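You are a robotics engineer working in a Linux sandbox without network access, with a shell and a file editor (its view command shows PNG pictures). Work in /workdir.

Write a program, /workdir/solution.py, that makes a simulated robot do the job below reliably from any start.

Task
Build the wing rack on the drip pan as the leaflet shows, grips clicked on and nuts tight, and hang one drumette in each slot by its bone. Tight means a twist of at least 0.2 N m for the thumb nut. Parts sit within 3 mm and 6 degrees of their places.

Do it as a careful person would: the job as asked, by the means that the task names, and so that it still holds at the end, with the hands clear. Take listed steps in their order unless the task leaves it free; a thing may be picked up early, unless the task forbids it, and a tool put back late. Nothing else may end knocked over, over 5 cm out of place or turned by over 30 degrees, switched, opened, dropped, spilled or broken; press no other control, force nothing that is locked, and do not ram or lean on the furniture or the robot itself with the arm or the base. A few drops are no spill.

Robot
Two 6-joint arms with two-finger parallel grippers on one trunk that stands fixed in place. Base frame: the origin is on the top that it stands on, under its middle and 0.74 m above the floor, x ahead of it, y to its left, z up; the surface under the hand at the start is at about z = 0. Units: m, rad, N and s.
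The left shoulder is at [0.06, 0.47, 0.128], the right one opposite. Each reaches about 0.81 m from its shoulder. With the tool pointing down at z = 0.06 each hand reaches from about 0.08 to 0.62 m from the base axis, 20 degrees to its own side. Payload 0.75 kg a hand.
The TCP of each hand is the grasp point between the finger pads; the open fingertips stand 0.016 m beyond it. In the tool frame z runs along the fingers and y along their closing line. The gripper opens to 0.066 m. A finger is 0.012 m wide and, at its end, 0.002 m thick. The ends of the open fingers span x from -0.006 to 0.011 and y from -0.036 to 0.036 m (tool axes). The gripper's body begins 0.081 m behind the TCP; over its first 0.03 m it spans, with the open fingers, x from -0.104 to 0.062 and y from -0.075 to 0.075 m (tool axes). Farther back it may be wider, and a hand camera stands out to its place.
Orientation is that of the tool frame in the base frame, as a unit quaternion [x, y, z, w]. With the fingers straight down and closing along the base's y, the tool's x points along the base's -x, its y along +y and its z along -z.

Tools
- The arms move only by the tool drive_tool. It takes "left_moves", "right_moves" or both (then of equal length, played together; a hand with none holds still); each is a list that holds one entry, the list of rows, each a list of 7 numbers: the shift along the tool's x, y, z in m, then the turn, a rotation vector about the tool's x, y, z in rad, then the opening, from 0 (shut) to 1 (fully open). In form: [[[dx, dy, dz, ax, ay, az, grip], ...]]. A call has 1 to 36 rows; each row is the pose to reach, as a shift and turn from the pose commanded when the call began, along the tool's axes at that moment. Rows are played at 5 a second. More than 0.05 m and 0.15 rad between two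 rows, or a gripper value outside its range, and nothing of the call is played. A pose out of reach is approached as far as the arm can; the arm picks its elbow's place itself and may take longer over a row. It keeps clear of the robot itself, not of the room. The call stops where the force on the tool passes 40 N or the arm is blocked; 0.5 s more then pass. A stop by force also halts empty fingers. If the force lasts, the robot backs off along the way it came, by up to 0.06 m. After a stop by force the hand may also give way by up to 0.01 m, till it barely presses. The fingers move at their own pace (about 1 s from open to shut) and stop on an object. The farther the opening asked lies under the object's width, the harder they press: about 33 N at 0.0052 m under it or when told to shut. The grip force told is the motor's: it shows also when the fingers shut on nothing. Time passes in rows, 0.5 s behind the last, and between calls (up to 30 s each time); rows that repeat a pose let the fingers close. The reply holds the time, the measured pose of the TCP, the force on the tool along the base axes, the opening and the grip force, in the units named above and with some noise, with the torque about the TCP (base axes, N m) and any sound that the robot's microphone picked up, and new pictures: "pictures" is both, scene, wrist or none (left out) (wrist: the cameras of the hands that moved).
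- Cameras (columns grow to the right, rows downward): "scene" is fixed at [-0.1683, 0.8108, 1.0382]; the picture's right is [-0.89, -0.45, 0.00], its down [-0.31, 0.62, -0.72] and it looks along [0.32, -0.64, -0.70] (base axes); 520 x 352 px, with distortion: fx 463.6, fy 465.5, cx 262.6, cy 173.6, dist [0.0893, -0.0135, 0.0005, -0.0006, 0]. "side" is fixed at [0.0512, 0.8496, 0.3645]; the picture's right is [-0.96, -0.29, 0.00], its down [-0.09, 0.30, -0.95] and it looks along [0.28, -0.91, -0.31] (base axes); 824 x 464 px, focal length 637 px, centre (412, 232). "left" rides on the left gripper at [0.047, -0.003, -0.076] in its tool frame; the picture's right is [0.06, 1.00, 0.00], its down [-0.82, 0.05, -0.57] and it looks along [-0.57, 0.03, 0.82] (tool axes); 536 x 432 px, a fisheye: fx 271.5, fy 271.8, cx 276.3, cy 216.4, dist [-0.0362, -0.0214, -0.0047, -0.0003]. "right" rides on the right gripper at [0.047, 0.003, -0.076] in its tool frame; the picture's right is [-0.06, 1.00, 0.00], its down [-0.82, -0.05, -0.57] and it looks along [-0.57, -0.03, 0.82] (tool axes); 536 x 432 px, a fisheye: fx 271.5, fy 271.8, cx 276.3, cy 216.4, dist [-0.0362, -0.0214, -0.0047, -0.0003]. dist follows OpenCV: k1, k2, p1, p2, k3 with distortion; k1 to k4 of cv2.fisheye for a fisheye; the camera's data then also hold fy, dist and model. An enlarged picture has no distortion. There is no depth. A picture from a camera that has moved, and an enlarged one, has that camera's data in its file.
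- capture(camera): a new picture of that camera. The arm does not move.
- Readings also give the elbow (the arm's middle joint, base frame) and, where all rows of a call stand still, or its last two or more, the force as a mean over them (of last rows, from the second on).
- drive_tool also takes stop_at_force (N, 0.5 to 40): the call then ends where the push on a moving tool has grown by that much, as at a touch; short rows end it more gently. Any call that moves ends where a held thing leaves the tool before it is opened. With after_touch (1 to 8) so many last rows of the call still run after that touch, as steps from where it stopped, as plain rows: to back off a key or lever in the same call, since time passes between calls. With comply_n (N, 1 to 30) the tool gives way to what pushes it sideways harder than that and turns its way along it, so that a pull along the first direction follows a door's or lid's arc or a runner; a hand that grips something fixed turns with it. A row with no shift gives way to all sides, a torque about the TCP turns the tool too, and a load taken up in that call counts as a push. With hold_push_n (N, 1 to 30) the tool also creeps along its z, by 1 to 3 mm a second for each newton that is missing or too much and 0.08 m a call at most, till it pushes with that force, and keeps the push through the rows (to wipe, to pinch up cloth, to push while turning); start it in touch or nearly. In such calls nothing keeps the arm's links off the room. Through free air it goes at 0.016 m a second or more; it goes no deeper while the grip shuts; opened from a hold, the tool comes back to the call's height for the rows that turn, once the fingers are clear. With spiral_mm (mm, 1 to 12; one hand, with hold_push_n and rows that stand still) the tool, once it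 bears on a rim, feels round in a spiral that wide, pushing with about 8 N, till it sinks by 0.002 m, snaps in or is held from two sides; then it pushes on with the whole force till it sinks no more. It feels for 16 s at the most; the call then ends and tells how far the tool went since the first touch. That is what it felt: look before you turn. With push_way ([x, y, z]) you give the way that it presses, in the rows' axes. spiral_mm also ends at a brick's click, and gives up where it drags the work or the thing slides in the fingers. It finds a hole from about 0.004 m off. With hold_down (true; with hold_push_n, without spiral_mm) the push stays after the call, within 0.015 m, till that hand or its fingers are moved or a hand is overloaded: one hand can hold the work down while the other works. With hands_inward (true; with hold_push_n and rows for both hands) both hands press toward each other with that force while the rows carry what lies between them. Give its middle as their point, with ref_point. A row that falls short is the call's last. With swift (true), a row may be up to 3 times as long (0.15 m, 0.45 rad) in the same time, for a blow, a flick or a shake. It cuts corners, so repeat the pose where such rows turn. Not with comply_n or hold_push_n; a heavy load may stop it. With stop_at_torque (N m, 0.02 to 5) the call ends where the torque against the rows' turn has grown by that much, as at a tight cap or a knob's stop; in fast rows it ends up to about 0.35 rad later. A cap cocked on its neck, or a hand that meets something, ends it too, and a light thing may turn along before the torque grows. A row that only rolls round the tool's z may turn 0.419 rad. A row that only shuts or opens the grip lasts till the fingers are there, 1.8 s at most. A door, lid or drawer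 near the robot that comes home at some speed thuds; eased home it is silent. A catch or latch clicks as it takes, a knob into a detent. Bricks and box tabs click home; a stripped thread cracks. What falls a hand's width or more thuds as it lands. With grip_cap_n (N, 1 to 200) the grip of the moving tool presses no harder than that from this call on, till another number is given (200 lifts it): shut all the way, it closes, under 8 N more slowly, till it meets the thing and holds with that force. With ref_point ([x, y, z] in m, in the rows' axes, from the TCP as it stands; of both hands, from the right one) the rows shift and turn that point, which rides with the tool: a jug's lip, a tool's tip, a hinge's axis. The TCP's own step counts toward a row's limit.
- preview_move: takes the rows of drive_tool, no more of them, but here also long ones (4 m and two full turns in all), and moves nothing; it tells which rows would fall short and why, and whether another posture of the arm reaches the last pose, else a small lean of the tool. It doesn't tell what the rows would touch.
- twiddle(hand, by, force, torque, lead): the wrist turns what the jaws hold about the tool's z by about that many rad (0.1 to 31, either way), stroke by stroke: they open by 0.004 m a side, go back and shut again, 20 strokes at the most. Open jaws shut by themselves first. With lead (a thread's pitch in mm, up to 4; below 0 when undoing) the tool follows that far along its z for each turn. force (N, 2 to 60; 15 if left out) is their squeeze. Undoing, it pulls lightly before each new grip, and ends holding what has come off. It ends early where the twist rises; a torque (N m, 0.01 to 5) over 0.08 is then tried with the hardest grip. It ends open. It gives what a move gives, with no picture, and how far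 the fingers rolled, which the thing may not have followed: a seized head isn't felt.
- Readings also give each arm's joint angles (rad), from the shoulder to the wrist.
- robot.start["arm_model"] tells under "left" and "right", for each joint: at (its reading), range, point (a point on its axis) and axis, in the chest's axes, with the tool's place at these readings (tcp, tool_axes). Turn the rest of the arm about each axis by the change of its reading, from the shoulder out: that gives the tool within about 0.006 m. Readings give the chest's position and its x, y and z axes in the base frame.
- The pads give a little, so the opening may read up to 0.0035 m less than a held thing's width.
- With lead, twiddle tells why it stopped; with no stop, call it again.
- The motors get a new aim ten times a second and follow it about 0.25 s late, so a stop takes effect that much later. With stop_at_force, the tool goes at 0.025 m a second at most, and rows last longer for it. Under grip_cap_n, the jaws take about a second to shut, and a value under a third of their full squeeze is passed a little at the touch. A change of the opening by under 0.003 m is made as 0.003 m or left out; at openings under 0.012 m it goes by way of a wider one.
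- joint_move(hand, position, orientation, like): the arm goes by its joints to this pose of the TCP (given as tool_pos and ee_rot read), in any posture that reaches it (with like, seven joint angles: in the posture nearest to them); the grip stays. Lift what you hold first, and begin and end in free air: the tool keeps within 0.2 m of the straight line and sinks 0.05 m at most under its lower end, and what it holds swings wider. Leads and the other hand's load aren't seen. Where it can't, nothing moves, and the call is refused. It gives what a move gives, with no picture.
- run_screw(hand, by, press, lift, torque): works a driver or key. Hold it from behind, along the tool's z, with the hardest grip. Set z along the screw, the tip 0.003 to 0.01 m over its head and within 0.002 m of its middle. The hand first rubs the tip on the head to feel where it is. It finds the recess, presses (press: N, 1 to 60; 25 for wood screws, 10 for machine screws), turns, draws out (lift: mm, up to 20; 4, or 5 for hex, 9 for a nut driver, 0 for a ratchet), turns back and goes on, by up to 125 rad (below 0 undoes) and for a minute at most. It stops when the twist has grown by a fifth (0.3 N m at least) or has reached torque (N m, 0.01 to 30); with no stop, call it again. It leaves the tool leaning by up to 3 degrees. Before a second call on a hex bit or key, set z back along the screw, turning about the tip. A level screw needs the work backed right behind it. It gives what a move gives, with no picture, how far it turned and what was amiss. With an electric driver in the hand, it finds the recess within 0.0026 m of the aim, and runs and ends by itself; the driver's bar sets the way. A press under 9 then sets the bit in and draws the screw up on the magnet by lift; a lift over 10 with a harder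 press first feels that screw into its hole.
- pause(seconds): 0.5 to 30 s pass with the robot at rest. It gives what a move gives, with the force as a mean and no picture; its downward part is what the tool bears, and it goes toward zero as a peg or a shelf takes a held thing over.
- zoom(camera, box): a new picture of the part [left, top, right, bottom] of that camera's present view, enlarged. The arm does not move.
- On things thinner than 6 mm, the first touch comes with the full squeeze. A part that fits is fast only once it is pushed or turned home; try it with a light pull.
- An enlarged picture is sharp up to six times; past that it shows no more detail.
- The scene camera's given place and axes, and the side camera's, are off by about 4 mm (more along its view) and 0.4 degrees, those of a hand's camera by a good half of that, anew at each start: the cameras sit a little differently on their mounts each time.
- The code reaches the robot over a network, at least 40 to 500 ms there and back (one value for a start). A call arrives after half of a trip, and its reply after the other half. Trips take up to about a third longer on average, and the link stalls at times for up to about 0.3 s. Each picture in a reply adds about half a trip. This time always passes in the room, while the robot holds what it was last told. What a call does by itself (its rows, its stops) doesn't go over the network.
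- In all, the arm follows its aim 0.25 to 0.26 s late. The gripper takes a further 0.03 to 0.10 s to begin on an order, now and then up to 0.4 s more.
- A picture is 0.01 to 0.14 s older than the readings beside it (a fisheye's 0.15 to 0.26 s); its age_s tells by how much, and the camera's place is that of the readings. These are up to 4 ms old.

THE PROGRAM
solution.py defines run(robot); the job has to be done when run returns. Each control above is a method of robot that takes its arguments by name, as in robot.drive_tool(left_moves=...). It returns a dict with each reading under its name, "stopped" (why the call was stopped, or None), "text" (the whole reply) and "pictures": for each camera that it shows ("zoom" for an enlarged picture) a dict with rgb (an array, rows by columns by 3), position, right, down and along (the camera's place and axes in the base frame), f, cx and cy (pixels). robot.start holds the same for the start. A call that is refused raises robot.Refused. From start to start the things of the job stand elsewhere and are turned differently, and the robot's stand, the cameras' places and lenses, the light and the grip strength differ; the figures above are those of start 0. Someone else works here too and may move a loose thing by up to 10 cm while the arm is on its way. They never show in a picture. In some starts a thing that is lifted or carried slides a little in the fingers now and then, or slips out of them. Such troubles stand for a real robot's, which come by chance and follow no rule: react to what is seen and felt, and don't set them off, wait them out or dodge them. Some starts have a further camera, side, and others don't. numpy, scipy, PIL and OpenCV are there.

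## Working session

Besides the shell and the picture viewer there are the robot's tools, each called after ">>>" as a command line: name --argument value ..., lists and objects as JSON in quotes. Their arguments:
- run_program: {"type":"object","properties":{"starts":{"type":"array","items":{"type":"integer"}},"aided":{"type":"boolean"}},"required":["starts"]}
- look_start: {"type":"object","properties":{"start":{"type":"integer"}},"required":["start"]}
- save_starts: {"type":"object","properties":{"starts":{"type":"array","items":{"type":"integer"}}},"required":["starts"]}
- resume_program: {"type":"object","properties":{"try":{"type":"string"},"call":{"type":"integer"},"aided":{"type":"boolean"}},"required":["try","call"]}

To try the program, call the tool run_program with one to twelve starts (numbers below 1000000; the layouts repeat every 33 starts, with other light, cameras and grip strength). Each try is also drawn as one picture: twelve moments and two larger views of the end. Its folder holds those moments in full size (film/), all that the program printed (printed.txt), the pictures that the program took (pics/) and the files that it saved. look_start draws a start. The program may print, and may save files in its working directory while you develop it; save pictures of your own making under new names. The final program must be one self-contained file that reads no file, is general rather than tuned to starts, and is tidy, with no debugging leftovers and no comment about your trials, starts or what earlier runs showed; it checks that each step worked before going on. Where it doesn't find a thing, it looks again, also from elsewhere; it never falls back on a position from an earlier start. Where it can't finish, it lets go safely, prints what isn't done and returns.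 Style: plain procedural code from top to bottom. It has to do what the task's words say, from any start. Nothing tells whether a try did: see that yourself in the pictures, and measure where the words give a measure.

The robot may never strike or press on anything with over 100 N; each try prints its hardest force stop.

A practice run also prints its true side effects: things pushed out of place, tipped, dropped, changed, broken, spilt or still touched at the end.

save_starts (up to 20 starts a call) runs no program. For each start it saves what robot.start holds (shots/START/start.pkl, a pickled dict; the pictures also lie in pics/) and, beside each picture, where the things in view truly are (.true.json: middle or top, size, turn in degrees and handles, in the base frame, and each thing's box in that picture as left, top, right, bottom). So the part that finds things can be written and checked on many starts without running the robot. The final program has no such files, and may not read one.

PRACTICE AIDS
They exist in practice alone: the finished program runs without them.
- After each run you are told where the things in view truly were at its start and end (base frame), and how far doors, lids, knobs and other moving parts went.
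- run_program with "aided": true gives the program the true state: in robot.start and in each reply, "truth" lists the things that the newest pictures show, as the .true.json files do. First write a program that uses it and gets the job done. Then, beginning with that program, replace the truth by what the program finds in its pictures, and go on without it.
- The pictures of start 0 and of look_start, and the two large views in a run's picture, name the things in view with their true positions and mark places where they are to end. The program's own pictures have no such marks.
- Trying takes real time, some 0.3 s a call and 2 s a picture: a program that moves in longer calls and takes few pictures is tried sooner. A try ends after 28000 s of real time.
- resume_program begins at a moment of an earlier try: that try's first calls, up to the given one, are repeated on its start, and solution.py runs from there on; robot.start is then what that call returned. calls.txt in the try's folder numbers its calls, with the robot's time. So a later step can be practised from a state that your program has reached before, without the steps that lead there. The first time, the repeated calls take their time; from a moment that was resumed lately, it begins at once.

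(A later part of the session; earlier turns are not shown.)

```bash
cd /workdir && sed -n 620,1240p solution.py
```

```text
    if not hand:
        return estimate["value"], [(estimate, twists_of(estimate["value"][0], np.eye(3)))]
    offsets = ARM[hand]["offsets"]
    pos, rot, axes, points = forward(hand, view["joints"][hand] + offsets["value"])
    moves = [(offsets, jacobian(axes, points, np.zeros(3)))]
    if hand == view["hand"] and "shake" in view:
        moves.append((view["shake"], twists_of(pos, np.eye(3))))
        pos, rot = nudged((pos, rot), view["shake"]["value"])
    pose = compose((pos, rot), estimate["value"])
    return pose, moves + [(estimate, twists_of(pose[0], rot))]


def eye(view):
    return locate(ARM[view["hand"]]["mount"], view, view["hand"])[0]


def project(view, points, camera=None):
    pos, rot = camera or eye(view)
    return to_pixels(view["lens"], (points - pos) @ rot)


def solids_of(thing, pose, shape):
    """A shape's solids in the base frame, as (thing, planes, middle, radius)."""
    found = []
    for planes, (middle, radius) in zip(shape["solids"], shape["balls"]):
        normals = planes[:, :3] @ pose[1].T
        found.append((thing, np.c_[normals, planes[:, 3] - normals @ pose[0]], pose[0] + pose[1] @ middle, radius))
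    return found


def blockers(view):
    """The convex solids that may hide something in this view."""
    placed = [(thing, locate(thing, view, thing["hand"])[0], thing["shape"])
              for thing in THINGS if thing["value"] is not None]
    for hand in HANDS:
        pose = forward(hand, view["joints"][hand] + ARM[hand]["offsets"]["value"])[:2]
        placed.append((None, pose, fingers_shape(round(view["opening"][hand] / MM))))
        if hand != view["hand"]:
            placed.append((None, pose, HAND_BODY))
    return [solid for one in placed + [(None, *fixture) for fixture in FIXTURES] for solid in solids_of(*one)]


def hidden(points, camera, solids, owner=None):
    result = np.zeros(len(points), bool)
    if not solids:
        return result
    middles, radii = np.array([solid[2] for solid in solids]) - camera, np.array([solid[3] for solid in solids])
    near = (middles ** 2).sum(1) - (unit(points - camera) @ middles.T).clip(0) ** 2 < radii ** 2
    for k in np.flatnonzero(near.any(0)):
        (thing, planes), some = solids[k][:2], points[near[:, k]]
        outside = some @ planes[:, :3].T + planes[:, 3] + (0.5 * MM if owner and thing is owner else -0.7 * MM)
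        rate = (camera - some) @ planes[:, :3].T
        at = -outside / np.where(np.abs(rate) < 1e-12, 1e-12, rate)
        enter = np.where(rate < 0, at, 0).max(1).clip(0, None)
        leave = np.where(rate >= 0, at, 1).min(1).clip(None, 1)
        result[near[:, k]] |= enter < leave
    return result


def in_picture(view, pixels, margin=4):
    height, width = view["image"].shape[:2]
    inside = ((pixels > margin) & (pixels < [width - 1 - margin, height - 1 - margin])).all(-1)
    if view["lens"].get("model") == "fisheye":
        inside &= np.hypot(pixels[..., 0] - view["lens"]["cx"], pixels[..., 1] - view["lens"]["cy"]) < 255
    return inside


def expected_edges(view, thing, solids):
    """The edge points of a thing that should show: its own coordinates, pixels, normals and colour cues."""
    edges = thing["shape"]["edges"]
    pos, rot = locate(thing, view, thing["hand"])[0]
    camera = eye(view)
    sight = unit((camera[0] - pos) @ rot - edges[:, POINT])
    side, cap = (sight * edges[:, SIDE]).sum(1), (sight * edges[:, CAP]).sum(1)
    outline = side * cap < 0
    shows = np.where(edges[:, KIND] == SMOOTH, outline, np.maximum(side, cap) > 0.05)
    if view["lens"]["f"] < 400:
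        shows &= edges[:, FINE] == 0
    edges, outline = edges[shows], outline[shows]
    outward = unit(np.cross(edges[:, ALONG], sight[shows])) * np.sign(cap[shows])[:, None]
    own = edges[:, POINT] + edges[:, [RADIUS]] * outward
    points = own @ rot.T + pos
    pixels = project(view, points, camera)
    along = project(view, points + 1e-4 * edges[:, ALONG] @ rot.T, camera) - pixels
    normals = unit(along[:, ::-1] * [-1, 1])
    away = project(view, points + 1e-4 * outward @ rot.T, camera) - pixels
    normals *= np.sign((away * normals).sum(1))[:, None]
    keep = in_picture(view, pixels) & (np.abs((sight[shows] * edges[:, ALONG]).sum(1)) < 0.97)
    keep[keep] = ~hidden(points[keep], camera[0], solids, thing)
    cues = edges[:, CUE] * (outline | (edges[:, KIND] == MARKED))[:, None]
    return own[keep], pixels[keep], normals[keep], cues[keep]


def sample(image, pixels):
    pixels = pixels.astype(np.float32)
    return cv2.remap(image, pixels[..., 0], pixels[..., 1], cv2.INTER_LINEAR, borderMode=cv2.BORDER_REPLICATE)


def edge_peaks(view, pixels, normals, cues, span):
    """Strength and exact place of the edges found along each normal, within span pixels."""
    steps = np.arange(-span - 2, span + 3)
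    line = pixels[:, None] + steps[None, :, None] * normals[:, None]
    along = (normals[:, ::-1] * [-1, 1])[:, None]
    profile = sum(sample(view["image"], line + k * along) for k in (-2.6, -1.3, 0, 1.3, 2.6)) / 5
    window = np.ones((1, 9), np.uint8)
    level = cv2.dilate(profile, window) + cv2.erode(profile, window) + 24
    slope = (profile[:, 2:] - profile[:, :-2]) / level[:, 1:-1]
    score = np.where(cues.any(1)[:, None], (slope * cues[:, None]).sum(2), np.sqrt((slope ** 2).mean(2)))
    before, here, after = score[:, :-2], score[:, 1:-1], score[:, 2:]
    strength = np.where((here >= before) & (here > after) & (here > 0.012), here / (np.abs(here) + 0.04), 0)
    return strength, steps[2:-2] + np.clip(0.5 * (before - after) / (before - 2 * here + after - 1e-9), -0.5, 0.5)


def best_shift(slopes, strength, centre, weight):
    """Annealed random search for the step, in standard deviations, that lays most points on edges."""
    count, size = strength.shape
    _, gains, ways = np.linalg.svd(slopes / np.sqrt(count), full_matrices=False)
    used = max(1, min(10, int((gains > 0.4).sum())))
    gains, ways = gains[:used], ways[:used]
    moves, centre = (ways @ slopes.T).astype(np.float32), ways @ centre
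    tries = centre + RANDOM.standard_normal((2400, used))
    tries[0] = 0
    width = max(1.0, norm(gains) / 3)
    for width in list(np.geomspace(width, 0.9, int(np.log(width / 0.9) * 4) + 3)) + [0.9]:
        table = np.zeros(strength.shape, np.float32)
        for k in range(-int(2.5 * width), int(2.5 * width) + 1):
            table = np.maximum(table, np.roll(strength, k, 1) * np.float32(np.exp(-0.5 * (k / width) ** 2)))
        table[:, [0, -1]] = 0
        at = np.clip((tries.astype(np.float32) @ moves + size / 2).astype(np.int32), 0, size - 1)
        score = table.ravel()[at + np.arange(count) * size] @ weight - 0.5 * ((tries - centre) ** 2).sum(1)
        best = tries[np.argsort(-score)[:70]]
        scatter = RANDOM.standard_normal((70 * 13, used)) / np.sqrt(4 + used * (gains / width) ** 2)
        tries = np.vstack([best, np.repeat(best, 13, 0) + scatter * RANDOM.uniform(0.3, 1.5, (70 * 13, 1))])
    return best[0] @ ways


def compare(views, things, solids, columns):
    """For each view and thing: the expected edges, and how far each moves with every estimated number."""
    found = []
    for view, blocking in zip(views, solids):
        camera, camera_moves = locate(ARM[view["hand"]]["mount"], view, view["hand"])
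        for number, thing in enumerate(things):
            own, pixels, normals, cues = expected_edges(view, thing, blocking)
            if not len(own):
                continue
            (pos, rot), moves = locate(thing, view, thing["hand"])
            points = own @ rot.T + pos
            rate = np.stack([((project(view, points + 1e-5 * axis, camera) - pixels) * normals).sum(1) * 1e5
                             for axis in np.eye(3)], 1)
            twists = np.zeros((6, len(BELIEF["cov"])))
            for sign, movers in ((1, moves), (-1, camera_moves)):
                for estimate, twist in movers:
                    twists[:, estimate["index"]] += sign * twist
            slopes = np.c_[rate, np.cross(points, rate)] @ twists[:, columns]
            found.append(dict(view=view, number=number, pixels=pixels, normals=normals, cues=cues, slopes=slopes))
    return found


def match(views, things, need=np.inf):
    """Lay things on the edges in these views. The beliefs change only if each has its needed share of edges found.

    Returns for each thing that share, the number of edge points that should show, and its pose.
    """
    kept = len(BELIEF["estimates"]), len(BELIEF["cov"])
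    views, shakes = [coarse(view) if things[0]["name"] == "drumette" else view for view in views], {}
    for view in views:
        key = view["hand"], tuple(view["joints"][view["hand"]].round(3))
        view["shake"] = shakes[key] = shakes.get(key) or new_estimate(SHAKE, value=np.zeros(6))
    hands = sorted({view["hand"] for view in views} | {thing["hand"] for thing in things if thing["hand"]})
    active = list(things) + list(shakes.values()) + [ARM[hand][part] for hand in hands for part in ("offsets", "mount")]
    columns = np.concatenate([estimate["index"] for estimate in active])
    before = [estimate["value"] for estimate in active]
    root = np.linalg.cholesky(BELIEF["cov"][np.ix_(columns, columns)])
    shift, information = np.zeros(len(columns)), np.eye(len(columns))
    shares, counts = np.zeros(len(things)), np.zeros(len(things))
    for width in (None, None, 2.0, 1.3, 1.0):
        if width != 1.3:
            solids = [blockers(view) for view in views]
        found = compare(views, things, solids, columns)
        if not found:
            break
        slopes = np.vstack([item["slopes"] for item in found]) @ root
        number = np.concatenate([np.full(len(item["pixels"]), item["number"]) for item in found])
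        reach = np.percentile(np.linalg.norm(slopes, axis=1), 80)
        span = 5 if width else int(np.clip(3 * reach, 6, 70))
        peaks = [edge_peaks(item["view"], item["pixels"], item["normals"], item["cues"], span) for item in found]
        strength, place = (np.vstack(part) for part in zip(*peaks))
        counts = np.bincount(number, minlength=len(things))
        if width is None:
            weight = np.minimum(0.4, 50 / counts[number]).astype(np.float32)
            shift = shift + best_shift(slopes, strength, -shift, weight)
        else:
            step, rows = np.zeros(len(columns)), np.arange(len(slopes))
            for _ in range(3):
                near = strength * np.exp(-0.5 * ((place - (slopes @ step)[:, None]) / width) ** 2)
                pick = near.argmax(1)
                weight = near[rows, pick] * np.minimum(2.0, 150 / counts[number])
                information = np.eye(len(columns)) + slopes.T @ (slopes * weight[:, None])
                step = np.linalg.solve(information, slopes.T @ (weight * place[rows, pick]) - shift)
            shift = shift + step
            shares = np.bincount(number, near[rows, pick], len(things)) / np.maximum(counts, 25)
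        steps = np.split(root @ shift, np.cumsum([len(estimate["index"]) for estimate in active]))
        for estimate, value, step in zip(active, before, steps):
            estimate["value"] = nudged(value, step)
    results = [dict(share=share, count=count, pose=thing["value"])
               for thing, share, count in zip(things, shares, counts)]
    for estimate, value in zip(active, before):
        estimate["value"] = value
    if (shares >= need).all():
        gain = np.linalg.solve(root, BELIEF["cov"][columns]).T
        for estimate in BELIEF["estimates"]:
            if estimate["value"] is not None:
                estimate["value"] = nudged(estimate["value"], gain[estimate["index"]] @ shift)
        BELIEF["cov"] = BELIEF["cov"] - gain @ (np.eye(len(columns)) - np.linalg.inv(information)) @ gain.T
    for view in views:
        del view["shake"]
    del BELIEF["estimates"][kept[0]:]
    BELIEF["cov"] = BELIEF["cov"][:kept[1], :kept[1]].copy()
    return results


def need_of(thing):
    return 0.3 if thing["name"] == "drumette" else 0.38


def fit(views, things, need=None):
    """Tells whether all the things were found where they are believed to be; if so, the beliefs are made exact."""
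    needs = np.array([need or need_of(thing) for thing in things])
    return all(result["share"] >= least for result, least in zip(match(views, things, needs), needs))


def fit_best(views, things, guesses, sure=1.0, need=None):
    """Fit with that guess (pose, sigma) for the first thing which shows best. The first guess is the likeliest.

    No more are tried if one of the first two has a sure share of its edges found.
    """
    thing, tried = things[0], []
    for pose, sigma in guesses if len(guesses) > 1 else ():
        set_thing(thing, pose, sigma, thing["hand"])
        result = match(views, things)[0]
        tried.append(dict(result, guess=(result["pose"] if tried else pose, sigma),
                          evidence=(result["share"] - (0.29 if tried else 0.25)) * result["count"]))
        if len(tried) == 2 and max(one["share"] for one in tried) > sure:
            break
    best = max(tried, key=lambda one: (one["share"] > (need or need_of(thing)), one["evidence"]),
               default=dict(guess=guesses[0]))
    set_thing(thing, *best["guess"], thing["hand"])
    if fit(views, things, need):
        return True
    set_thing(thing, *guesses[0], thing["hand"])
    return False


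# ---------------------------------------------------------------- moving an arm
# Poses are true poses. Each is turned into the command that makes the soft, sticky joints stop there.

STIFFNESS = np.array([43.0, 265, 227, 10, 37, 10.4])           # N m per rad
SAG = np.array([0, 3.0, 3.0, 15, 12, 0]) * 1e-3                # rad per N m of the arm's own weight
PLAY = np.array([3.2, 10.5, 6.5, 1.2, 1.2, 5.0]) * 1e-3         # rad lost to friction
FULL_OPENING = 0.066


class Trouble(Exception):
    """A step did not work; it may be tried again."""


def lose(thing):
    """Mark a thing as one that has to be searched for. Returns the trouble to raise."""
    thing.update(lost=True, seat=None)
    return Trouble(f"a {thing['name']} is not where it was")


def call(control, **arguments):
    try:
        reply = getattr(LINK["robot"], control)(**arguments)
    except LINK["robot"].Refused as refusal:
        raise Trouble(f"{control} was refused: {refusal}") from refusal
    if "left_tool_pos" in reply:
        LINK["reading"] = reply
    for grip in named("grip"):
        grip["clicked"] |= bool(grip["hand"]) and "snap" in str(reply.get("heard"))
    return reply


def held_by(hand):
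    return next((thing for thing in THINGS if thing["hand"] == hand), None)


def aim_of(hand):
    """The true pose that the hand was last sent to."""
    return forward(hand, ARM[hand]["joints"] + ARM[hand]["offsets"]["value"])[:2]


def slipped_out(hand):
    thing = held_by(hand)
    return thing is not None and opening(hand) < 0.5 * thing["width"]


def command_for(hand, push=None):
    """The pose to command for the wanted joint angles, pushing with this force."""
< truncated lines 301-332 >
...nt)]
        last = pos, rot
    for first in range(0, len(rows), 36):
        steps = [compose(inverse(arm["command"]), pose) for pose in rows[first:first + 36]]
        moves = [[*shift.tolist(), *turn_vector(twist).tolist(), arm["grip"]] for shift, twist in steps]
        reply = call("drive_tool", **{hand + "_moves": [moves]}, **options)
        arm["command"] = rows[first:first + 36][-1]
        if reply["stopped"]:
            take_stock(hand)
            raise Trouble(f"the {hand} hand was stopped: {reply['stopped']}")
    (pos, rot), aim = tool_pose(hand), aim_of(hand)
    if norm(pos - aim[0]) > 0.04 or norm(turn_vector(rot @ aim[1].T)) > 0.25:
        take_stock(hand)
        get_in_step(hand)
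        raise Trouble(f"the {hand} hand did not get to where it was sent")
    if slipped_out(hand):
        raise Trouble(f"the {held_by(hand)['name']} slipped out of the fingers")


def follow(hand, poses, rest=0):
    arm, commands = ARM[hand], []
    for pose in poses:
        joints = solve_joints(hand, pose, arm["joints"] + arm["offsets"]["value"]) - arm["offsets"]["value"]
        arm["way"] = np.clip(arm["way"] + (joints - arm["joints"]) / 0.002, -1, 1)
        arm["joints"] = joints
        commands.append(command_for(hand))
    play(hand, commands + commands[-1:] * rest)


def between(hand, start, end, step, ease=False):
    """Poses on the straight way, turning the way round that the wrist can."""
    (yaw, lean), (end_yaw, end_lean) = yaw_and_lean(start[1]), yaw_and_lean(end[1])
    swing = wrap((end_yaw - roll_of(hand, end)) - (yaw - roll_of(hand, start)))
    change = roll_of(hand, end) - roll_of(hand, start) + swing
    angle = np.hypot(change, norm(end_lean - lean))
    count = int(max(norm(end[0] - start[0]) / step, angle / min(0.14, 8 * step))) + 1
    shares = list(np.arange(1, count + 1) / count)
    if ease:
        shares[-1:] = 1 - np.array([0.45, 0.15, 0]) / count
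    return [within_reach(hand, (start[0] + share * (end[0] - start[0]),
                                turn(lean + share * (end_lean - lean)) @ pointing_down(yaw + share * change)))
            for share in shares]


def move(hand, pose, step=0.012, rest=0):
    follow(hand, between(hand, aim_of(hand), pose, step, ease=step > 0.005), rest)


def rise(hand, height, step=0.012):
    move(hand, raised(aim_of(hand), height), step)


def settle(hand, tolerance=1.2 * MM, height=3 * MM, tip=None, roll=0.009):
    """Correct until the tip (a point in the tool frame) is this near its aim, unless it rests on something.

    The heavy joints stick, so the last millimetres sideways are made up with the wrist.
    """
    arm, tip = ARM[hand], np.zeros(3) if tip is None else tip
    for attempt in range(8):
        joints = read_joints(hand)
        pos, rot, axes, points = forward(hand, joints + arm["offsets"]["value"])
        rates, error = jacobian(axes, points, pos + rot @ tip)[:3], arm["joints"] - joints
        miss = rates @ error
        stretch = jacobian(axes, points, pos - WRIST_TO_TCP * rot[:, 2])[:2, 1:3] @ error[1:3]
        heavy = abs(miss[2]) > height or norm(stretch) > 3 * MM
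        step = error * [abs(error[0]) > 0.004, heavy, heavy, 0, 0, abs(error[5]) > roll]
        if miss[2] < -0.011 or abs(miss[2]) < height and norm(miss[:2]) < tolerance and (attempt > 2 or not step.any()):
            break
        arm["way"] = np.where(np.abs(step) > 0.002, np.sign(step), arm["way"])
        step *= 0.8
        step[3:5] = np.linalg.lstsq(rates[:2, 3:5], (miss - rates @ step)[:2], rcond=0.05)[0]
        step[3:5] *= 0.6 + 0.4 * ramp(norm(step[3:5]), 0.005, 0.015)
        arm["bias"] = np.clip(arm["bias"] + step, -0.025, 0.025)
        play(hand, [command_for(hand)] * 2)
    return miss


def press(hand, force):
    """Build up a downward push from where the hand is aimed, or take it back."""
    start, end = ARM[hand]["push"], -force * UP
    ARM[hand]["push"], rows = end, int(norm(end - start) / 4) + 1
    if norm(end - start):
        play(hand, [command_for(hand, start + min(row / rows, 1) * (end - start)) for row in range(1, rows + 2)])


def set_grip(hand, width, **options):
    ARM[hand]["grip"] = float(np.clip(width / FULL_OPENING, 0, 1))
    play(hand, [ARM[hand]["command"]], **options)


def roll(hand, angle, width, step=0.41, **options):
    """Set the opening, then roll the tool about its own axis. Tells why it was stopped, if it was."""
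    arm = ARM[hand]
    arm["grip"] = width / FULL_OPENING
    rows = [[0, 0, 0, 0, 0, float(part), arm["grip"]] for part in np.linspace(0, angle, int(abs(angle) / step) + 2)]
    stopped = call("drive_tool", **{hand + "_moves": [rows]}, **options)["stopped"]
    sense = np.sign(arm["model"]["axis"][5] @ arm["model"]["rot"][:, 2])
    arm.update(joints=arm["joints"] + [0, 0, 0, 0, 0, sense * angle], command=turned_by(arm["command"], angle))
    if stopped:
        take_stock(hand)
    return stopped


# ---------------------------------------------------------------- keeping clear

def gap_to(points, shape):
    return min((points @ planes[:, :3].T + planes[:, 3]).max(1).min() for planes in shape["solids"])


def surroundings(hand, ignore=(), alone=False):
    """What this hand may run into, as (pose, shape)."""
    found = [(pose_of(thing), thing["shape"]) for thing in THINGS
             if thing["value"] is not None and thing["hand"] != hand and not any(thing is one for one in ignore)]
    return found + FIXTURES + [(tool_pose(other(hand)), shape) for shape in (HAND_BODY, fingers_shape(66)) if not alone]


def least_gap(parts, things, enough=0.03):
    """The least gap between two lists of (pose, shape)."""
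    least = enough
    for (pos, rot), shape in parts:
        points = shape["bulk"] @ rot.T + pos
        low, high = points.min(0) - least, points.max(0) + least
        for (at, axes), solid in things:
            if norm(np.clip(at, low, high) - at) < solid["size"]:
                near = solid["bulk"] @ axes.T + at
                if (near.min(0) < high).all() and (near.max(0) > low).all():
                    least = min(least, gap_to((near - pos) @ rot, shape), gap_to((points - at) @ axes, solid))
    return least


def clearance(pose, width, things, load=None, enough=0.03):
    """The least gap between the hand at this pose, with its load (pose in the hand, shape), and the things."""
    parts = [(pose, HAND_BODY), (pose, fingers_shape(round(width / MM)))]
    return least_gap(parts + ([(compose(pose, load[0]), load[1])] if load else []), things, enough)


def posture_cost(hand, pose, width, lift=0.0):
    """How awkward it is for the arm to stand here, over the bare table, and to rise by lift."""
    tips, body = lowest_of(pose, fingers_shape(round(width / MM))), lowest_of(pose, HAND_BODY)
    if tips < 0.001 or body < 0.008 or not can_reach(hand, pose) or not can_reach(hand, raised(pose, lift)):
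        return np.inf
    spare = min(spare_reach(hand, pose), spare_reach(hand, raised(pose, lift)))
    lean = np.arccos(min(-pose[1][2, 2], 1))
    return (3 * ramp(spare, 0.035, 0) ** 2 + (roll_of(hand, pose) / np.pi) ** 2 + (lean / 0.65) ** 2
            + 2 * ramp(tips, 0.004, 0.001) + 2 * ramp(body, 0.025, 0.008))


def way_out(pose):
    """The level direction in which the tool leaves this pose if it is under the rack, else zero."""
    x, y, z = on_pan(pose[0])
    under = bool(seated("plate")) and abs(x) < 0.17 and abs(y) < 0.085 and z < 0.105
    return under * np.sign(on_pan(pose[0] - 0.1 * pose[1][:, 2])[1]) * named("pan")[0]["value"][1][:, 1]


def backed_off(pose, distance):
    """The tool pose drawn up so far along the fingers' inner faces, and out from under the rack."""
    closing, over_rim = pose[1][:, 1], np.clip(pose[0][2] + distance - 0.045, 0, distance)
    return pose[0] + distance * unit(UP - closing[2] * closing) + over_rim * way_out(pose), pose[1]


def lift_out(hand, height):
    """Lift what the hand holds, and draw it out from under the rack."""
    pose, outward = aim_of(hand), way_out(aim_of(hand))
    if not outward.any():
        return rise(hand, height, 0.008)
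    pos, rot = backed_off(pose, height)
    move(hand, (pos, rot), 0.006)
    move(hand, (pos + 0.07 * outward + 0.015 * UP, rot), 0.008)


def crowding_cost(pose, width, things, lift=0.0):
    """How near the hand comes to these things when it stands here and when it rises by lift."""
    poses = [backed_off(pose, share * lift) for share in ((0, 0.5, 1, 1.5, 2) if way_out(pose).any() else (0, 1))]
    body = least_gap([(one, HAND_BODY) for one in poses], things, 0.02)
    gap = least_gap([(one, fingers_shape(round(width / MM))) for one in poses], things, min(body, 0.006))
    return 4 * ramp(gap, 0.006, 0) ** 2 + 40 * ramp(gap, 0.0005, -0.005) + 4 * ramp(body, 0.02, 0) ** 2


def cheapest(options, further_cost, limit=24.0):
    """The option whose cost is least once the further cost, which is slow to reckon, is added. None if none will do."""
    best = None
    for option in sorted(options, key=lambda option: option["cost"]):
        cost = option["cost"] + further_cost(option) if option["cost"] < limit else limit
        if cost < limit:
            best, limit = dict(option, cost=cost), cost
    return best


def travel(hand, goal, rest=2):
    """Go to a pose in free air, as high over the things as need be."""
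    arm, thing = ARM[hand], held_by(hand)
    start, goal, things = aim_of(hand), within_reach(hand, goal), surroundings(hand)
    load, width = thing and (thing["value"], thing["shape"]), opening(hand)
    hang = start[0][2] - lowest_of(compose(start, load[0]), load[1]) if thing else 0
    lowest = max(hang, 0.02) + (0.11 if norm(flat(goal[0] - start[0])) > 0.08 else 0)
    step, routes = 0.025 if thing else 0.04, []
    ends = [clearance(pose, width, things, load) for pose in (start, goal)]
    for height in lowest + np.arange(0, 0.25, 0.03):
        over = [within_reach(hand, raised(pose, max(0, height - pose[0][2]))) for pose in (start, goal)]
        stops = [start] + [pose for pose, end in zip(over, (start, goal)) if pose[0][2] > end[0][2] + MM] + [goal]
        legs = list(zip(stops, stops[1:]))
        short = max(min(0.025, *(gap + 0.25 * norm(pose[0] - end[0]) for gap, end in zip(ends, (start, goal))))
                    - clearance(pose, width, things, load) for a, b in legs for pose in between(hand, a, b, 0.03))
        routes.append((short, height, legs))
        if short < 4 * MM:
            break
    legs = min(routes, key=lambda route: route[0] + 0.02 * route[1])[2]
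    arm["bias"] = np.zeros(6)
    follow(hand, [pose for a, b in legs for pose in between(hand, a, b, step, ease=True)], rest)
    get_in_step(hand)


def park(hand):
    """Rest the hand beside its own shoulder, out of the other's way."""
    place = np.array([0.3, 0.45 * side_of(hand), 0.27])
    if norm(aim_of(hand)[0] - place) > 0.05:
        travel(hand, (place, pointing_down(0)), rest=0)


# ---------------------------------------------------------------- taking pictures

def viewpoint(hand, point, yaw, distance, pitch, off):
    """The tool pose whose camera sees the point so far off the fingers' direction."""
    rot = pointing_down(yaw, pitch)
    camera = point - distance * rot @ [-np.sin(off), 0, np.cos(off)]
    return camera - rot @ ARM[hand]["mount"]["value"][0], rot


def wide_view(hand):
    return make_view(hand, call("capture", camera=hand)["pictures"][hand])


def close_view(hand, points, margin=12):
    """An enlarged picture of these points, or the whole one if they spread too far."""
    arm = ARM[hand]
    pos, rot = compose(tool_pose(hand), arm["mount"]["value"])
    pixels = to_pixels(arm["lens"], (np.array(points) - pos) @ rot)
    middle, half = (pixels.max(0) + pixels.min(0)) / 2, np.maximum(np.ptp(pixels, axis=0) / 2 + margin, 36)
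    corners = np.clip([middle - half, middle + half], 0, arm["size"])
    if half.max() > 150 or np.ptp(corners, axis=0).min() < 30:
        return wide_view(hand)
    return make_view(hand, call("zoom", camera=hand, box=corners.astype(int).ravel().tolist())["pictures"]["zoom"])


def set_up(robot):
    start = robot.start
    LINK.update(robot=robot, reading=start)
    BELIEF.update(cov=np.zeros((0, 0)), estimates=[])
    THINGS.clear()
    chest, level = np.array(start["chest position"]), np.eye(3)
    for hand in HANDS:
        given, picture = start["arm_model"][hand], start["pictures"][hand]
        model = dict(at=np.array(given["at"])[JOINTS], axis=unit(np.array(given["axis"])[JOINTS]),
                     point=np.array(given["point"])[JOINTS] + chest, tcp=np.array(given["tcp"]) + chest,
                     rot=orthonormal(np.array(given["tool_axes"]).T), range=np.array(given["range"])[JOINTS].T)
        mount = compose(inverse(read_pose(hand)), camera_pose(picture))
        ARM[hand] = dict(model=model, given_mount=mount, grip=1.0, table=[], size=picture["rgb"].shape[1::-1],
                         lens={key: picture[key] for key in ("f", "fy", "cx", "cy", "dist", "model")},
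                         offsets=new_estimate([0.02, 0.015, 0.02, 0.035, 0.04, 0.035], value=np.zeros(6)),
                         mount=new_estimate(spread(2.5, 2.5, 0.3, 0.3), value=mount))
        take_stock(hand)
    for name, count in dict(pan=1, leaflet=1, grip=2, cup=1, post=2, plate=1, nut=2, drumette=12).items():
        for _ in range(count):
            new_thing(name, SHAPES[name])
    pole = plain_shape(lathe([(58, 0), (58, 30), (24, 110)], 12), lathe([(24, 0), (24, 700)], 12))
    base = plain_shape(lathe([(128, 0), (128, 25), (87, 90), (87, 172)], 16))   # with the berth that the arm gives it
    FIXTURES[:] = [((np.zeros(3), level), pole)] + [((flat(shoulder(hand)), level), base) for hand in HANDS]


# ---------------------------------------------------------------- finding things

CELL = 2.5 * MM
TABLE = np.stack(np.meshgrid(np.arange(-0.1, 0.72, CELL), np.arange(-0.7, 0.7, CELL), 0.0, indexing="ij"), -1)[:, :, 0]


def open_pixels(view, height=0.0):
    """Which pixels show what lies at this height, rather than the robot, the rack, the leaflet or the lens's rim."""
    level, known = 0.022 if height < 0.08 else RACK_TOP * MM + 0.005, view.setdefault("open", {})
    if level not in known:
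        rows, columns = view["image"].shape[:2]
        pixels = np.stack(np.meshgrid(np.arange(2, columns, 4), np.arange(2, rows, 4)), -1)
        pos, rot = eye(view)
        rays = to_rays(view["lens"], pixels.reshape(-1, 2)) @ rot.T
        ends = pos + rays * ((pos[2] - level) / np.maximum(-rays[:, [2]], 0.1))
        solids = [solid for solid in blockers(view)
                  if solid[0] is None or solid[0]["name"] == "leaflet" or solid[0]["seat"]]
        free = ~hidden(ends, pos, solids).reshape(pixels.shape[:2]) & in_picture(view, pixels)
        known[level] = cv2.resize(cv2.erode(free.astype(np.uint8) * 255, np.ones((3, 3))), (columns, rows))
    return known[level]
```

```bash
cd /workdir && sed -n 1240,1700p solution.py
```

```text
def shows(view, pixels, height):
    return (sample(open_pixels(view, height), pixels) > 127) & in_picture(view, pixels)


def colours(view):
    """Lightness, redness and blueness of every pixel, as logarithms."""
    logs = np.log(view["image"] + 8)
    return np.dstack([logs[..., 1], logs[..., 0] - logs[..., 1], logs[..., 2] - logs[..., 1]])


def learn_table_colour(view):
    usable = colours(view)[(open_pixels(view) > 127) & (view["image"].max(2) < 250)]
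    ARM[view["hand"]]["table"].append(np.median(usable[usable[:, 0] > np.percentile(usable[:, 0], 65)], axis=0))


def tint_of(name, view):
    """How much each pixel looks like this kind, by its colour relative to the bare table."""
    relative = colours(view) - np.median(ARM[view["hand"]]["table"], axis=0)
    return TINTS[name](*np.moveaxis(relative, 2, 0)).astype(np.float32)


TINTS = dict(
    pan=lambda light, red, blue: ramp(light, -0.2, -0.5) * ramp(blue - red, -0.05, 0.1),
    grip=lambda light, red, blue: ramp(red, 0.45, 0.7) * ramp(red + blue, 0.25, 0.5),
    nut=lambda light, red, blue: ((0.65 * ramp(light, -0.6, -1.1) + 0.35 * ramp(light, -1.4, -2))
                                  * ramp(red - blue, 0.45, 0.25)),
    drumette=lambda light, red, blue: ramp(red, 0.2, 0.35) * ramp(red + blue, -0.25, -0.1) * ramp(red + blue, 0.5, 0.3))
BLOTS = dict(pan=(10, 154, 84, 24), grip=(14, 32, 9, 8), nut=(14, 11, 11, 8), drumette=(27, 14, 14, 12))


def sight_weights(view, height):
    """How well the view shows each cell of the table's grid at this height, and at which pixel."""
    points, camera = TABLE + height * UP, eye(view)
    pixels = project(view, points, camera)
    way = camera[0] - points
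    distance = np.linalg.norm(way, axis=2)
    weight = (way[..., 2] / distance).clip(0) ** 4 / np.maximum(distance / 0.3, 0.7)
    return (weight * shows(view, pixels, height)).astype(np.float32), pixels


def peaks(score, kinds, count, apart):
    """The best cells of a score map, as (score, position, which kind of pattern scored there)."""
    score, found = score.copy(), []
    for _ in range(count):
        at = np.unravel_index(score.argmax(), score.shape)
        found.append((score[at], TABLE[at], kinds[at]))
        score[np.linalg.norm(TABLE - TABLE[at], axis=2) < apart] = -1
    return found


def blot_scores(name, views, yaws, level=0.0):
    """For each cell, how well a blot of this thing's colour and size fits there, and at which of the yaws."""
    height, length, width, border = np.array(BLOTS[name]) * MM
    total, weights = 0, 0.03
    for view in views:
        weight, pixels = sight_weights(view, level + height)
        total, weights = total + weight * (2 * sample(tint_of(name, view), pixels) - 1), weights + weight
    half = int((np.hypot(length, width) + border) / CELL) + 1
    grid, scores = np.stack(np.mgrid[-half:half + 1, -half:half + 1], -1) * CELL, []
    for yaw in yaws:
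        outside = (np.abs(grid @ spin(yaw)[:2, :2]) - (length, width)).max(2)
        core, rim = outside < 0, (outside > CELL) & (outside < CELL + border)
        pattern = 0.6 * core / core.sum() - 0.4 * rim / rim.sum()
        scores.append(cv2.filter2D(total / weights, -1, pattern.astype(np.float32), borderType=cv2.BORDER_CONSTANT))
    return np.max(scores, 0), np.argmax(scores, 0)


def slopes_at(view, pixels):
    """How fast the logarithm of each colour changes to the right and downward at these pixels."""
    if "slopes" not in view:
        logs = cv2.GaussianBlur(np.log(view["image"] + 12), (0, 0), 0.8)
        view["slopes"] = [cv2.Sobel(logs, -1, dx, 1 - dx, scale=1000).astype(np.int16) for dx in (1, 0)]
    return [sample(slope, pixels) / np.float32(8000) for slope in view["slopes"]]


def outline_scores(shape, views, poses, allowed, used=4):
    """For each allowed cell, how well this shape's edges show if it is there, and at which of the poses."""
    block, sights = 14, [sight_weights(view, poses[0][0][2] + 0.02)[0] for view in views]
    best, best_pose = np.full(allowed.shape, -1.0), np.zeros(allowed.shape, int)
    for i, j in np.unique(np.argwhere(allowed) // block, axis=0) * block:
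        cells = np.s_[i:i + block, j:j + block]
        ranking = np.argsort([-sight[cells].mean() for sight in sights])
        for number, (shift, rot) in enumerate(poses):
            places = TABLE[cells].reshape(-1, 3) + shift
            probe = dict(shape=shape, value=(places.mean(0), rot), hand=None)
            total, count = 0, 20
            for view in (views[k] for k in ranking[:used]):
                own, _, normals, cues = expected_edges(view, probe, solids_of(probe, probe["value"], shape))
                if len(own):
                    pick = np.linspace(0, len(own) - 1, min(len(own), 70)).astype(int)
                    pixels = project(view, places[:, None] + own[pick] @ rot.T)
                    seen = shows(view, pixels, shift[2])
                    (dx, dy), (nx, ny) = slopes_at(view, pixels), normals[pick].T[..., None]
                    across, along = dx * nx + dy * ny, np.abs(dx * ny - dy * nx).mean(2)
                    across = np.where(cues[pick].any(1), (across * cues[pick]).sum(2), np.abs(across).mean(2)).clip(0)
                    total = total + (seen * (across - along) / (across + along + 0.03)).sum(1)
                    count = count + seen.sum(1)
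            score = (total / count + np.zeros(len(places))).reshape(best[cells].shape)
            best_pose[cells] = np.where(score > best[cells], number, best_pose[cells])
            best[cells] = np.maximum(score, best[cells])
    return best, best_pose


def area(x, y):
    return (TABLE[..., 0] > x[0]) & (TABLE[..., 0] < x[1]) & (TABLE[..., 1] > y[0]) & (TABLE[..., 1] < y[1])


def around(point, radius):
    return np.linalg.norm(TABLE - flat(point), axis=2) < radius


EVERYWHERE = area((0.04, 0.69), (-0.68, 0.68)) | area((-0.07, 0.05), (-0.38, 0.38))
# half sizes of the patch round each kind in which no other thing's middle can stand
FOOTPRINTS = dict(pan=(160, 92), grip=(36, 14), cup=(26, 26), post=(20, 20), plate=(150, 52), nut=(18, 18),
                  drumette=(26, 26), leaflet=(112, 220))
# per kind: the height it stands at, how unsure that, its lean and yaw are, its yaws, its least score and share of edges
STANDING = dict(pan=(0, 0.2, 0.1, 4, range(-40, 41, 4), 0.2, 0.4), leaflet=(-3, 1, 0.3, 0.5, [0], 0.25, 0.4),
                grip=(5, 4, 4, 6, range(0, 180, 10), 0.55, 0.33), cup=(0, 0.5, 0.2, 0, [0], 0.25, 0.33),
                post=(8, 1, 0.7, 5, [0], 0.15, 0.36), plate=(20, 1.5, 0.3, 2, range(-12, 13, 4), 0.25, 0.4),
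                nut=(5, 4, 3, 0, [0], 0.18, 0.4), drumette=(5, 1.5, 1.5, 10, [0], 0.2, 0.3))
# per kind: the levels in mm on which it may come to rest when it has fallen
LEVELS = dict(nut=(4, RACK_TOP), post=(4, 18), plate=(4, 20, RACK_TOP + 8))
FALLEN = spread(5, 5, 10, 9)


def postures(name, yaw):
    """The orientations in which a kind may come to rest."""
    if name == "grip":
        return [spin(yaw) @ turn([roll * DEG, 0, 0]) for roll in (0, 90, -90, 30, -30, 60, -60, 180)]
    if name == "plate":
        return [spin(angle * DEG) for angle in range(0, 180, 4)]
    level, tilts, step = dict(nut=((0, 180), (40, 65, 90), 45), cup=((0, 180), (18, 90), 45),
                              post=((0,), (90,), 8), drumette=((0,), (55, 97), 24))[name]
    return ([tilted(0, tilt * DEG) for tilt in level]
            + [tilted(toward * DEG, tilt * DEG) for tilt in tilts for toward in range(0, 360, step)])


def unclaimed(thing):
    """The cells where this thing may be, given where the others are."""
    free = EVERYWHERE.copy()
    for (pos, _), shape in FIXTURES[:3]:
        free &= np.linalg.norm(TABLE - pos, axis=2) > shape["bulk"][:, 0].max() + 0.006
    if thing["name"] == "nut":
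        free &= np.abs((np.abs(on_pan(TABLE))[..., :2] - (0.151, 0.081)).max(2)) > 0.012
    for one in THINGS:
        loose = not one["seat"] or one["name"] in ("grip", "post")
        if one is not thing and one["value"] is not None and not one["hand"] and loose:
            if one["name"] != "pan" or thing["name"] in ("cup", "nut") and not thing["plan"]:
                middle = spot_on(one, 0.1) if one["name"] == "leaflet" else middle_of(one)
                away = np.abs((TABLE - middle) @ spin(heading(one)))[..., :2]
                free &= (away > np.array(FOOTPRINTS[one["name"]]) * MM).any(2)
    return free


def best_views(views, point, count):
    def worth(view):
        camera = eye(view)
        shown = shows(view, project(view, patch, camera)[None], point[2]).mean()
        return shown ** 2 * unit(camera[0] - point)[2] / norm(camera[0] - point)

    patch = point + 0.025 * np.array([[1, 0, 0], [-1, 0, 0], [0, 1, 0], [0, -1, 0], [0, 0, 1]])
    return [view for view in sorted(views, key=worth, reverse=True)[:count] if worth(view) > 0]


def prospects(name, views, allowed, count, level=None):
    """The points that look most like this kind, as (score, point, guesses): upright, or lying anyhow on this level."""
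    height, z, lean, turned, yaws, least_score, _ = STANDING[name]
    shape, yaws, upright = SHAPES[name], np.array(yaws) * DEG, level is None
    base = (height if upright else level) * MM * UP
    sigma = spread(25 if name == "pan" else 5, z, turned, lean) if upright else FALLEN
    if name in BLOTS:
        patterns = [[spin(yaw)] if upright else postures(name, yaw) for yaw in yaws]
        scores, best = blot_scores(name, views, yaws, 0 if upright else base[2] - 4 * MM)
    else:
        patterns = [[rot] for rot in (map(spin, yaws) if upright else postures(name, 0))]
        poses = [resting(shape, rot, base) for rot, in patterns]
        scores, best = outline_scores(shape, views, poses, allowed, 4 if upright else 1)
    return [(score, point + base, [(resting(shape, rot, point + base), sigma) for rot in patterns[number]])
            for score, point, number in peaks(np.where(allowed, scores, -1), best, count, 0.026) if score > least_score]


def tried_out(thing, views, point, guesses):
    """The match of that guess for a thing near this point which shows best. The thing stays unknown."""
    views, results = best_views(views, point + 0.02 * UP, 3), []
    for guess in guesses:
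        set_thing(thing, *guess)
        results.append(match(views, [thing])[0])
    thing["value"] = None
    return max(results, key=lambda result: (result["share"] - 0.2) * result["count"])


def spot(things, views, region):
    """Find things of one kind that stand upright in these views. Returns those that were not found."""
    name, missing = things[0]["name"], list(things)
    for thing in things:
        thing.update(value=None, hand=None, inspected=name not in ("grip", "cup", "nut"))
    places = prospects(name, views, region & unclaimed(things[0]), len(things) + 3)
    if name not in BLOTS:
        places.sort(key=lambda place: -place[0] - tried_out(things[0], views, *place[1:])["share"])
    for _, point, guesses in places:
        if missing and unclaimed(missing[0])[tuple(((point - TABLE[0, 0])[:2] / CELL).round().astype(int))]:
            if fit_best(best_views(views, point + 0.02 * UP, 3), missing[:1], guesses, need=STANDING[name][-1]):
                missing.pop(0)
            else:
                missing[0]["value"] = None
    return missing


def has_room(thing, pose):
    """Whether a thing at this pose would be outside all other things."""
    cores = np.array([pose[0] + pose[1] @ middle for middle, _ in thing["shape"]["balls"]])
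    others = [(pose_of(one), one["shape"]) for one in THINGS if one is not thing and one["value"] is not None]
    gaps = [gap_to((cores - pos) @ rot, shape) for (pos, rot), shape in others + FIXTURES]
    return min(cores[:, 2].min(), *gaps) > -MM


def sightings(thing, views, region):
    """The poses, upright or fallen, in which these views may show a thing; the likeliest first."""
    name, found = thing["name"], []
    thing.update(value=None, hand=None, shape=SHAPES[name], inspected=False)
    for level in LEVELS.get(name, (4,)):
        allowed = region & (unclaimed(thing) if level < RACK_TOP else around(named("pan")[0]["value"][0], 0.16))
        for score, point, guesses in prospects(name, views, allowed, 3 if name in BLOTS else 8, level):
            result = tried_out(thing, views, point, guesses)
            if result["share"] > (0.2 if name in BLOTS else 0.3) and has_room(thing, result["pose"]):
                found.append((score * (result["share"] - 0.2) * result["count"], result["pose"]))
    return [pose for _, pose in sorted(found, key=lambda one: -one[0])]


def looks_right(view, thing):
    """Whether a thing's colour shows where it is believed to be."""
    least = dict(grip=0.4, nut=0.12, drumette=0.12 * (tilt_of(pose_of(thing)[1]) > 30 * DEG)).get(thing["name"])
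    if not least:
        return True
    height, length, width, _ = np.array(BLOTS[thing["name"]]) * MM
    points = np.array([spot_on(thing, x * length, y * width, height)
                       for x in (-0.7, -0.35, 0.35, 0.7) for y in (-0.5, 0, 0.5)])
    pixels, solids = project(view, points), [solid for solid in blockers(view) if solid[0] is not thing]
    seen = in_picture(view, pixels) & ~hidden(points, eye(view)[0], solids)
    return seen.sum() < 3 or sample(tint_of(thing["name"], view), pixels[None])[0, seen].mean() > least


def outline_of(thing, low=-1.0, high=1.0):
    pos, rot = pose_of(thing)
    points = thing["shape"]["bulk"]
    return points[(points[:, 2] > low) & (points[:, 2] < high)] @ rot.T + pos


def look_from(hand, point, yaw, distance=0.3, pitch=0.0, off=10 * DEG):
    """A picture of this point, from farther away if the hand would come near something."""
    things = surroundings(hand)
    for extra in np.arange(0, 0.2, 0.02):
        pose = within_reach(hand, viewpoint(hand, np.array(point, float), yaw, distance + extra, pitch, off))
        if clearance(pose, FULL_OPENING, things, enough=0.05) > 0.04:
            break
    travel(hand, pose)
    return wide_view(hand)


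def face_anew(thing, earlier):
    """Bring a free hand to see a thing well, from another side than in the earlier views. Tells which, if any."""
    middle, points = middle_of(thing), outline_of(thing)[::3]
    ways = [(view["hand"], unit(flat(eye(view)[0] - middle))) for view in earlier]
    solids = [solid for one in THINGS if one is not thing and one["value"] is not None
              for solid in solids_of(one, pose_of(one), one["shape"])]
    options = []
    for hand, yaw, pitch, far in product(HANDS, ALL_ROUND, (-5, 10, 25), (0, 0.04, 0.1)):
        pose = viewpoint(hand, middle, yaw * DEG, 0.125 + thing["shape"]["size"] + far, pitch * DEG, 20 * DEG)
        camera = compose(pose, ARM[hand]["mount"]["value"])[0]
        alike = sum(6 * max(unit(flat(camera - middle)) @ way, 0) ** 2 + (hand != used) for used, way in ways)
        if not held_by(hand):
            cost = posture_cost(hand, pose, FULL_OPENING) + alike + 20 * far + 0.5 * (pitch < 0)
            options.append(dict(cost=cost, hand=hand, pose=pose, camera=camera))
    best = cheapest(options, lambda option: 8 * hidden(points, option["camera"], solids).mean() + 20 * ramp(
        clearance(option["pose"], FULL_OPENING, surroundings(option["hand"], alone=True)), 0.025, 0.01), 20)
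    if best:
        park(other(best["hand"]))
        ARM[best["hand"]]["grip"] = 1.0
        travel(best["hand"], best["pose"])
    return best and best["hand"]


def guesses_for(thing):
    """The ways in which a thing may rest where it was last seen, upright first."""
    name, shape, pose = thing["name"], thing["shape"], thing["value"]
    _, z, _, turned = STANDING[name][:4]
    point = flat(middle_of(thing)) + max(lowest_of(pose, shape), 0.002) * UP
    upright = resting(shape, spin(heading(thing)), point)
    if name == "post":
        flipped = compose(pose, (SHOULDER * MM * UP, tilted(0, np.pi)))
        others = [compose(one, (shift * MM * UP, np.eye(3))) for one in (pose, flipped) for shift in range(-45, 46, 15)]
    else:
        others = [resting(shape, rot, point) for rot in postures(name, heading(thing))]
    return [(upright, spread(4, z, turned, 0.3))] + [(one, FALLEN) for one in [pose] + others]


def straighten(thing):
    """A round thing's own yaw means nothing: choose it so that its y axis is level."""
    pos, rot = thing["value"]
    if thing["name"] in ("cup", "nut", "drumette") and tilt_of(rot) > 3 * DEG:
        thing.update(value=(pos, tilted(bearing(rot[:, 2]), tilt_of(rot))), shape=SHAPES[thing["name"]])


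def inspect(thing):
    """See from two sides how a thing stands or lies. Tells whether it is there."""
    views, thing["lost"] = [], True
    for _ in range(2):
        hand = face_anew(thing, views)
        if not hand:
            return False
        views.append(close_view(hand, outline_of(thing), 30))
    seen = fit_best(views, [thing], guesses_for(thing), sure=1 if thing["name"] in ("grip", "post") else 0.55)
    seen = (seen and has_room(thing, thing["value"]) and any(looks_right(view, thing) for view in views)
            and sum(len(expected_edges(view, thing, blockers(view))[0]) for view in views) > 70)
    thing.update(inspected=seen, lost=not seen)
    straighten(thing)
    return seen


def calibrate(hand):
    """Learn this arm's joint offsets from views of the pan from several sides. Returns the views."""
    pan, toward, views, good = named("pan")[0], -90 * DEG * side_of(hand), [], 0
    for yaw, pitch, distance, along, across in CALIBRATION_VIEWS * 2:
        centre = pan["value"][0] if pan["value"] else AHEAD + flat(RANDOM.uniform(-0.04, 0.04, 2)) * bool(views)
        views.append(look_from(hand, centre + [along, across * side_of(hand), 0], yaw * toward, distance, pitch * DEG))
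        learn_table_colour(views[-1])
        in_place = pan["value"] is not None and fit(views[-1:], [pan], 0.3)
        if in_place or not spot([pan], views[-1:], area((0.1, 0.6), (-0.3, 0.3))):
            good += 1
        if good == len(CALIBRATION_VIEWS):
            return views
    raise Trouble("the pan is not to be seen")


AHEAD = np.array([0.33, 0.0, 0.0])   # where to look first
CALIBRATION_VIEWS = [(0.5, 0, 0.33, -0.03, 0.03), (0.9, 15, 0.26, -0.04, 0.03), (1.7, 0, 0.24, 0.0, 0.05),
                     (1.2, 25, 0.2, 0.08, 0.02), (0.0, 15, 0.24, 0.0, 0.05), (-0.6, -10, 0.24, -0.08, 0.05),
                     (0.6, -15, 0.2, -0.1, 0.04), (0.2, 20, 0.27, 0.03, 0.03)]
SURVEY_VIEWS = [(0.47, 0.24, 0, 15), (0.33, 0.25, 0, 0), (0.18, 0.22, 0, 0), (0.03, 0.2, 0, 0),
                (0.3, 0.38, -90, 0), (0.42, 0.42, 0, 0)]


def survey():
    """Calibrate both arms and find what is to be seen from above."""
    views, pan = [], named("pan")[0]
    for hand in HANDS:
        park(hand)
    for hand in ("right", "left"):
        views += calibrate(hand)
        for x, y, yaw, pitch in SURVEY_VIEWS:
            views.append(look_from(hand, (x, y * side_of(hand), 0), yaw * side_of(hand) * DEG, 0.32, pitch * DEG))
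            fit(views[-1:], [pan])
        park(hand)
    x, y, _ = pan["value"][0]
    regions = dict(leaflet=area((x + 0.14, x + 0.34), (y - 0.12, y + 0.12)), grip=EVERYWHERE, drumette=EVERYWHERE,
                   plate=area((0.15, 0.5), (y + 0.12, y + 0.32)), post=area((0.15, 0.62), (y - 0.33, y - 0.1)),
                   nut=EVERYWHERE, cup=EVERYWHERE)
    for name, region in regions.items():
        for view in views:
            view.pop("open", None)
        missing = spot(named(name), views, region)
        for thing in missing if name in ("grip", "nut") else ():
            for pose in sightings(thing, views, region)[:1]:
                set_thing(thing, pose, FALLEN)
    for thing in THINGS:
        if thing["value"] is None and thing["name"] in ("plate", "post"):
            find_again(thing)
        thing["home"] = thing["value"]
    near, far = sorted((post["value"][0] for post in named("post")), key=lambda pos: pos[0])
    FIXTURES.append((((near + far) / 2, spin(bearing(far - near))), SHAPES["board"]))
    FIXTURES.append((named("plate")[0]["value"], SHAPES["rest"]))
    for side in (1, -1):
        points = np.array([flat(one["value"][0]) for one in named("drumette")
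                           if one["value"] and one["value"][0][1] * side > 0])
        if len(points) == 6 and np.linalg.norm(points - points.mean(0), axis=1).max() < 0.085:
            along = np.linalg.svd(points - points.mean(0))[2][0]
            FIXTURES.append(((points.mean(0), spin(bearing(along))), SHAPES["tray"]))
    return True


def views_round(centre):
    """Pictures from above of the table round this point, one after the other."""
    hand = min(HANDS, key=lambda hand: norm(centre - shoulder(hand)) + (held_by(hand) is not None))
    park(other(hand))
    ARM[hand]["grip"] = 1.0
    yaw = bearing(centre - shoulder(hand))
    for ahead, swing in ((0.03, 0), (-0.06, 0), (0, 1.3), (0, -1.3)):
        yield look_from(hand, centre + spin(yaw) @ [ahead, 0, 0], yaw + swing, 0.28, 10 * DEG)


def views_all_over():
    for hand in HANDS:
        park(other(hand))
        for x, y, yaw, pitch in SURVEY_VIEWS + [(0.38, 0.03, -60, 15), (0.15, 0.03, -60, 0)]:
            point = [x, y * side_of(hand), 0] + flat(RANDOM.uniform(-0.03, 0.03, 2))
            yield look_from(hand, point, yaw * side_of(hand) * DEG, 0.32, pitch * DEG)


def views_under_rack():
    for hand, x in product(HANDS, (-70, 70)):
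        park(other(hand))
        yield look_from(hand, seat_pose(seat(x, 0, 20))[0], -90 * DEG * side_of(hand), 0.27, 30 * DEG, 22 * DEG)


def searches(centre):
    """Ever wider searches for what was last over this point, as (views, region)."""
    views = []
    for view in views_round(centre) if centre is not None else ():
        views.append(view)
        if len(views) % 2 == 0:
            yield views, around(centre, 0.08 + 0.03 * len(views))
    if seated("plate"):
        yield list(views_under_rack()), around(named("pan")[0]["value"][0], 0.17)
    yield list(views_all_over()), EVERYWHERE


def find_again(thing):
    """Search for a thing, and make sure of it from close by. If it is nowhere, the next try looks in its place."""
    last, wrong, place = thing["value"], [], thing["plan"] and thing["plan"]["place"]
    for views, region in searches(last and flat(middle_of(thing))):
        for pose in sightings(thing, views, region)[:3]:
            set_thing(thing, pose, FALLEN)
            if all(norm(pose[0] - point) > 0.005 for point in wrong) and inspect(thing):
                return
            wrong.append(pose[0])
    thing["value"] = last
    if last and place and not occupant(thing["name"], place):
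        thing["seat"] = place
    raise Trouble(f"a {thing['name']} is not to be seen")


# ---------------------------------------------------------------- choosing a grasp

def hold(height, inset, width, openings, yaws, pitches=range(-30, 41, 10), best=0, ahead=3, offsets=(0,), rolls=(0,),
         cost=0.0, force=200):
    """Ways to take a kind, as tool poses in its frame: this height on it lies inset from the tips (mm, degrees)."""
    grasps = []
    for yaw, pitch, roll, offset, wide in product(yaws, pitches, rolls, offsets, openings):
        rot = turn([roll * DEG, 0, 0]) @ pointing_down(yaw * DEG, pitch * DEG)
        pos = (np.array([offset, 0, height]) - rot @ [ahead, 0, 16 - inset]) * MM
        total = cost + 0.2 * (pitch < 0) + abs(pitch - best) / 50 + abs(offset) / 20 + (openings[0] - wide) / 8
        grasps.append(dict(pose=(pos, rot), width=width * MM, opening=wide * MM, release=openings[-1] * MM,
                           force=force, cost=total))
    return grasps


ENDS, NEARLY_ENDS, SIDES, ANY_PITCH = (0, 180), (-20, 0, 20, 160, 180, 200), (0, 90, 180, 270), range(-180, 180, 10)
# the grasps with which each kind is fitted
GRASPS = dict(grip=hold(11, 6.5, 18, (34, 25), ENDS, range(-30, 31, 10)),
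              cup=hold(21, 9, 45, (62, 54), ALL_ROUND),
              post=hold(72, 15, 16, (34,), SIDES, best=10),
              plate=hold(13, 7, 6, (24,), ENDS, (0, 10, 20)),
              nut=hold(10.7, 7, 26.2, (42, 35), ALL_ROUND, (0,), ahead=0.5),
              drumette=hold(75.7, 10.5, 18, (38, 29), ALL_ROUND, best=10),
              pan=hold(9, 3, 56.2, (66,), ALL_ROUND, (0, 10, 20)))
# the grasps with which a thing that lies badly is set on a better spot
SPARE_GRASPS = dict(grip=hold(11, 6.5, 18, (34, 25), ENDS, offsets=(0, -20, 20))
                    + hold(14.5, 4, 18, (34, 25), ENDS, offsets=(0, -20, 20), cost=1)
                    + hold(14.5, 4, 18, (34, 25), ENDS, offsets=(0, -20, 20), rolls=(18, -18), cost=4)
```

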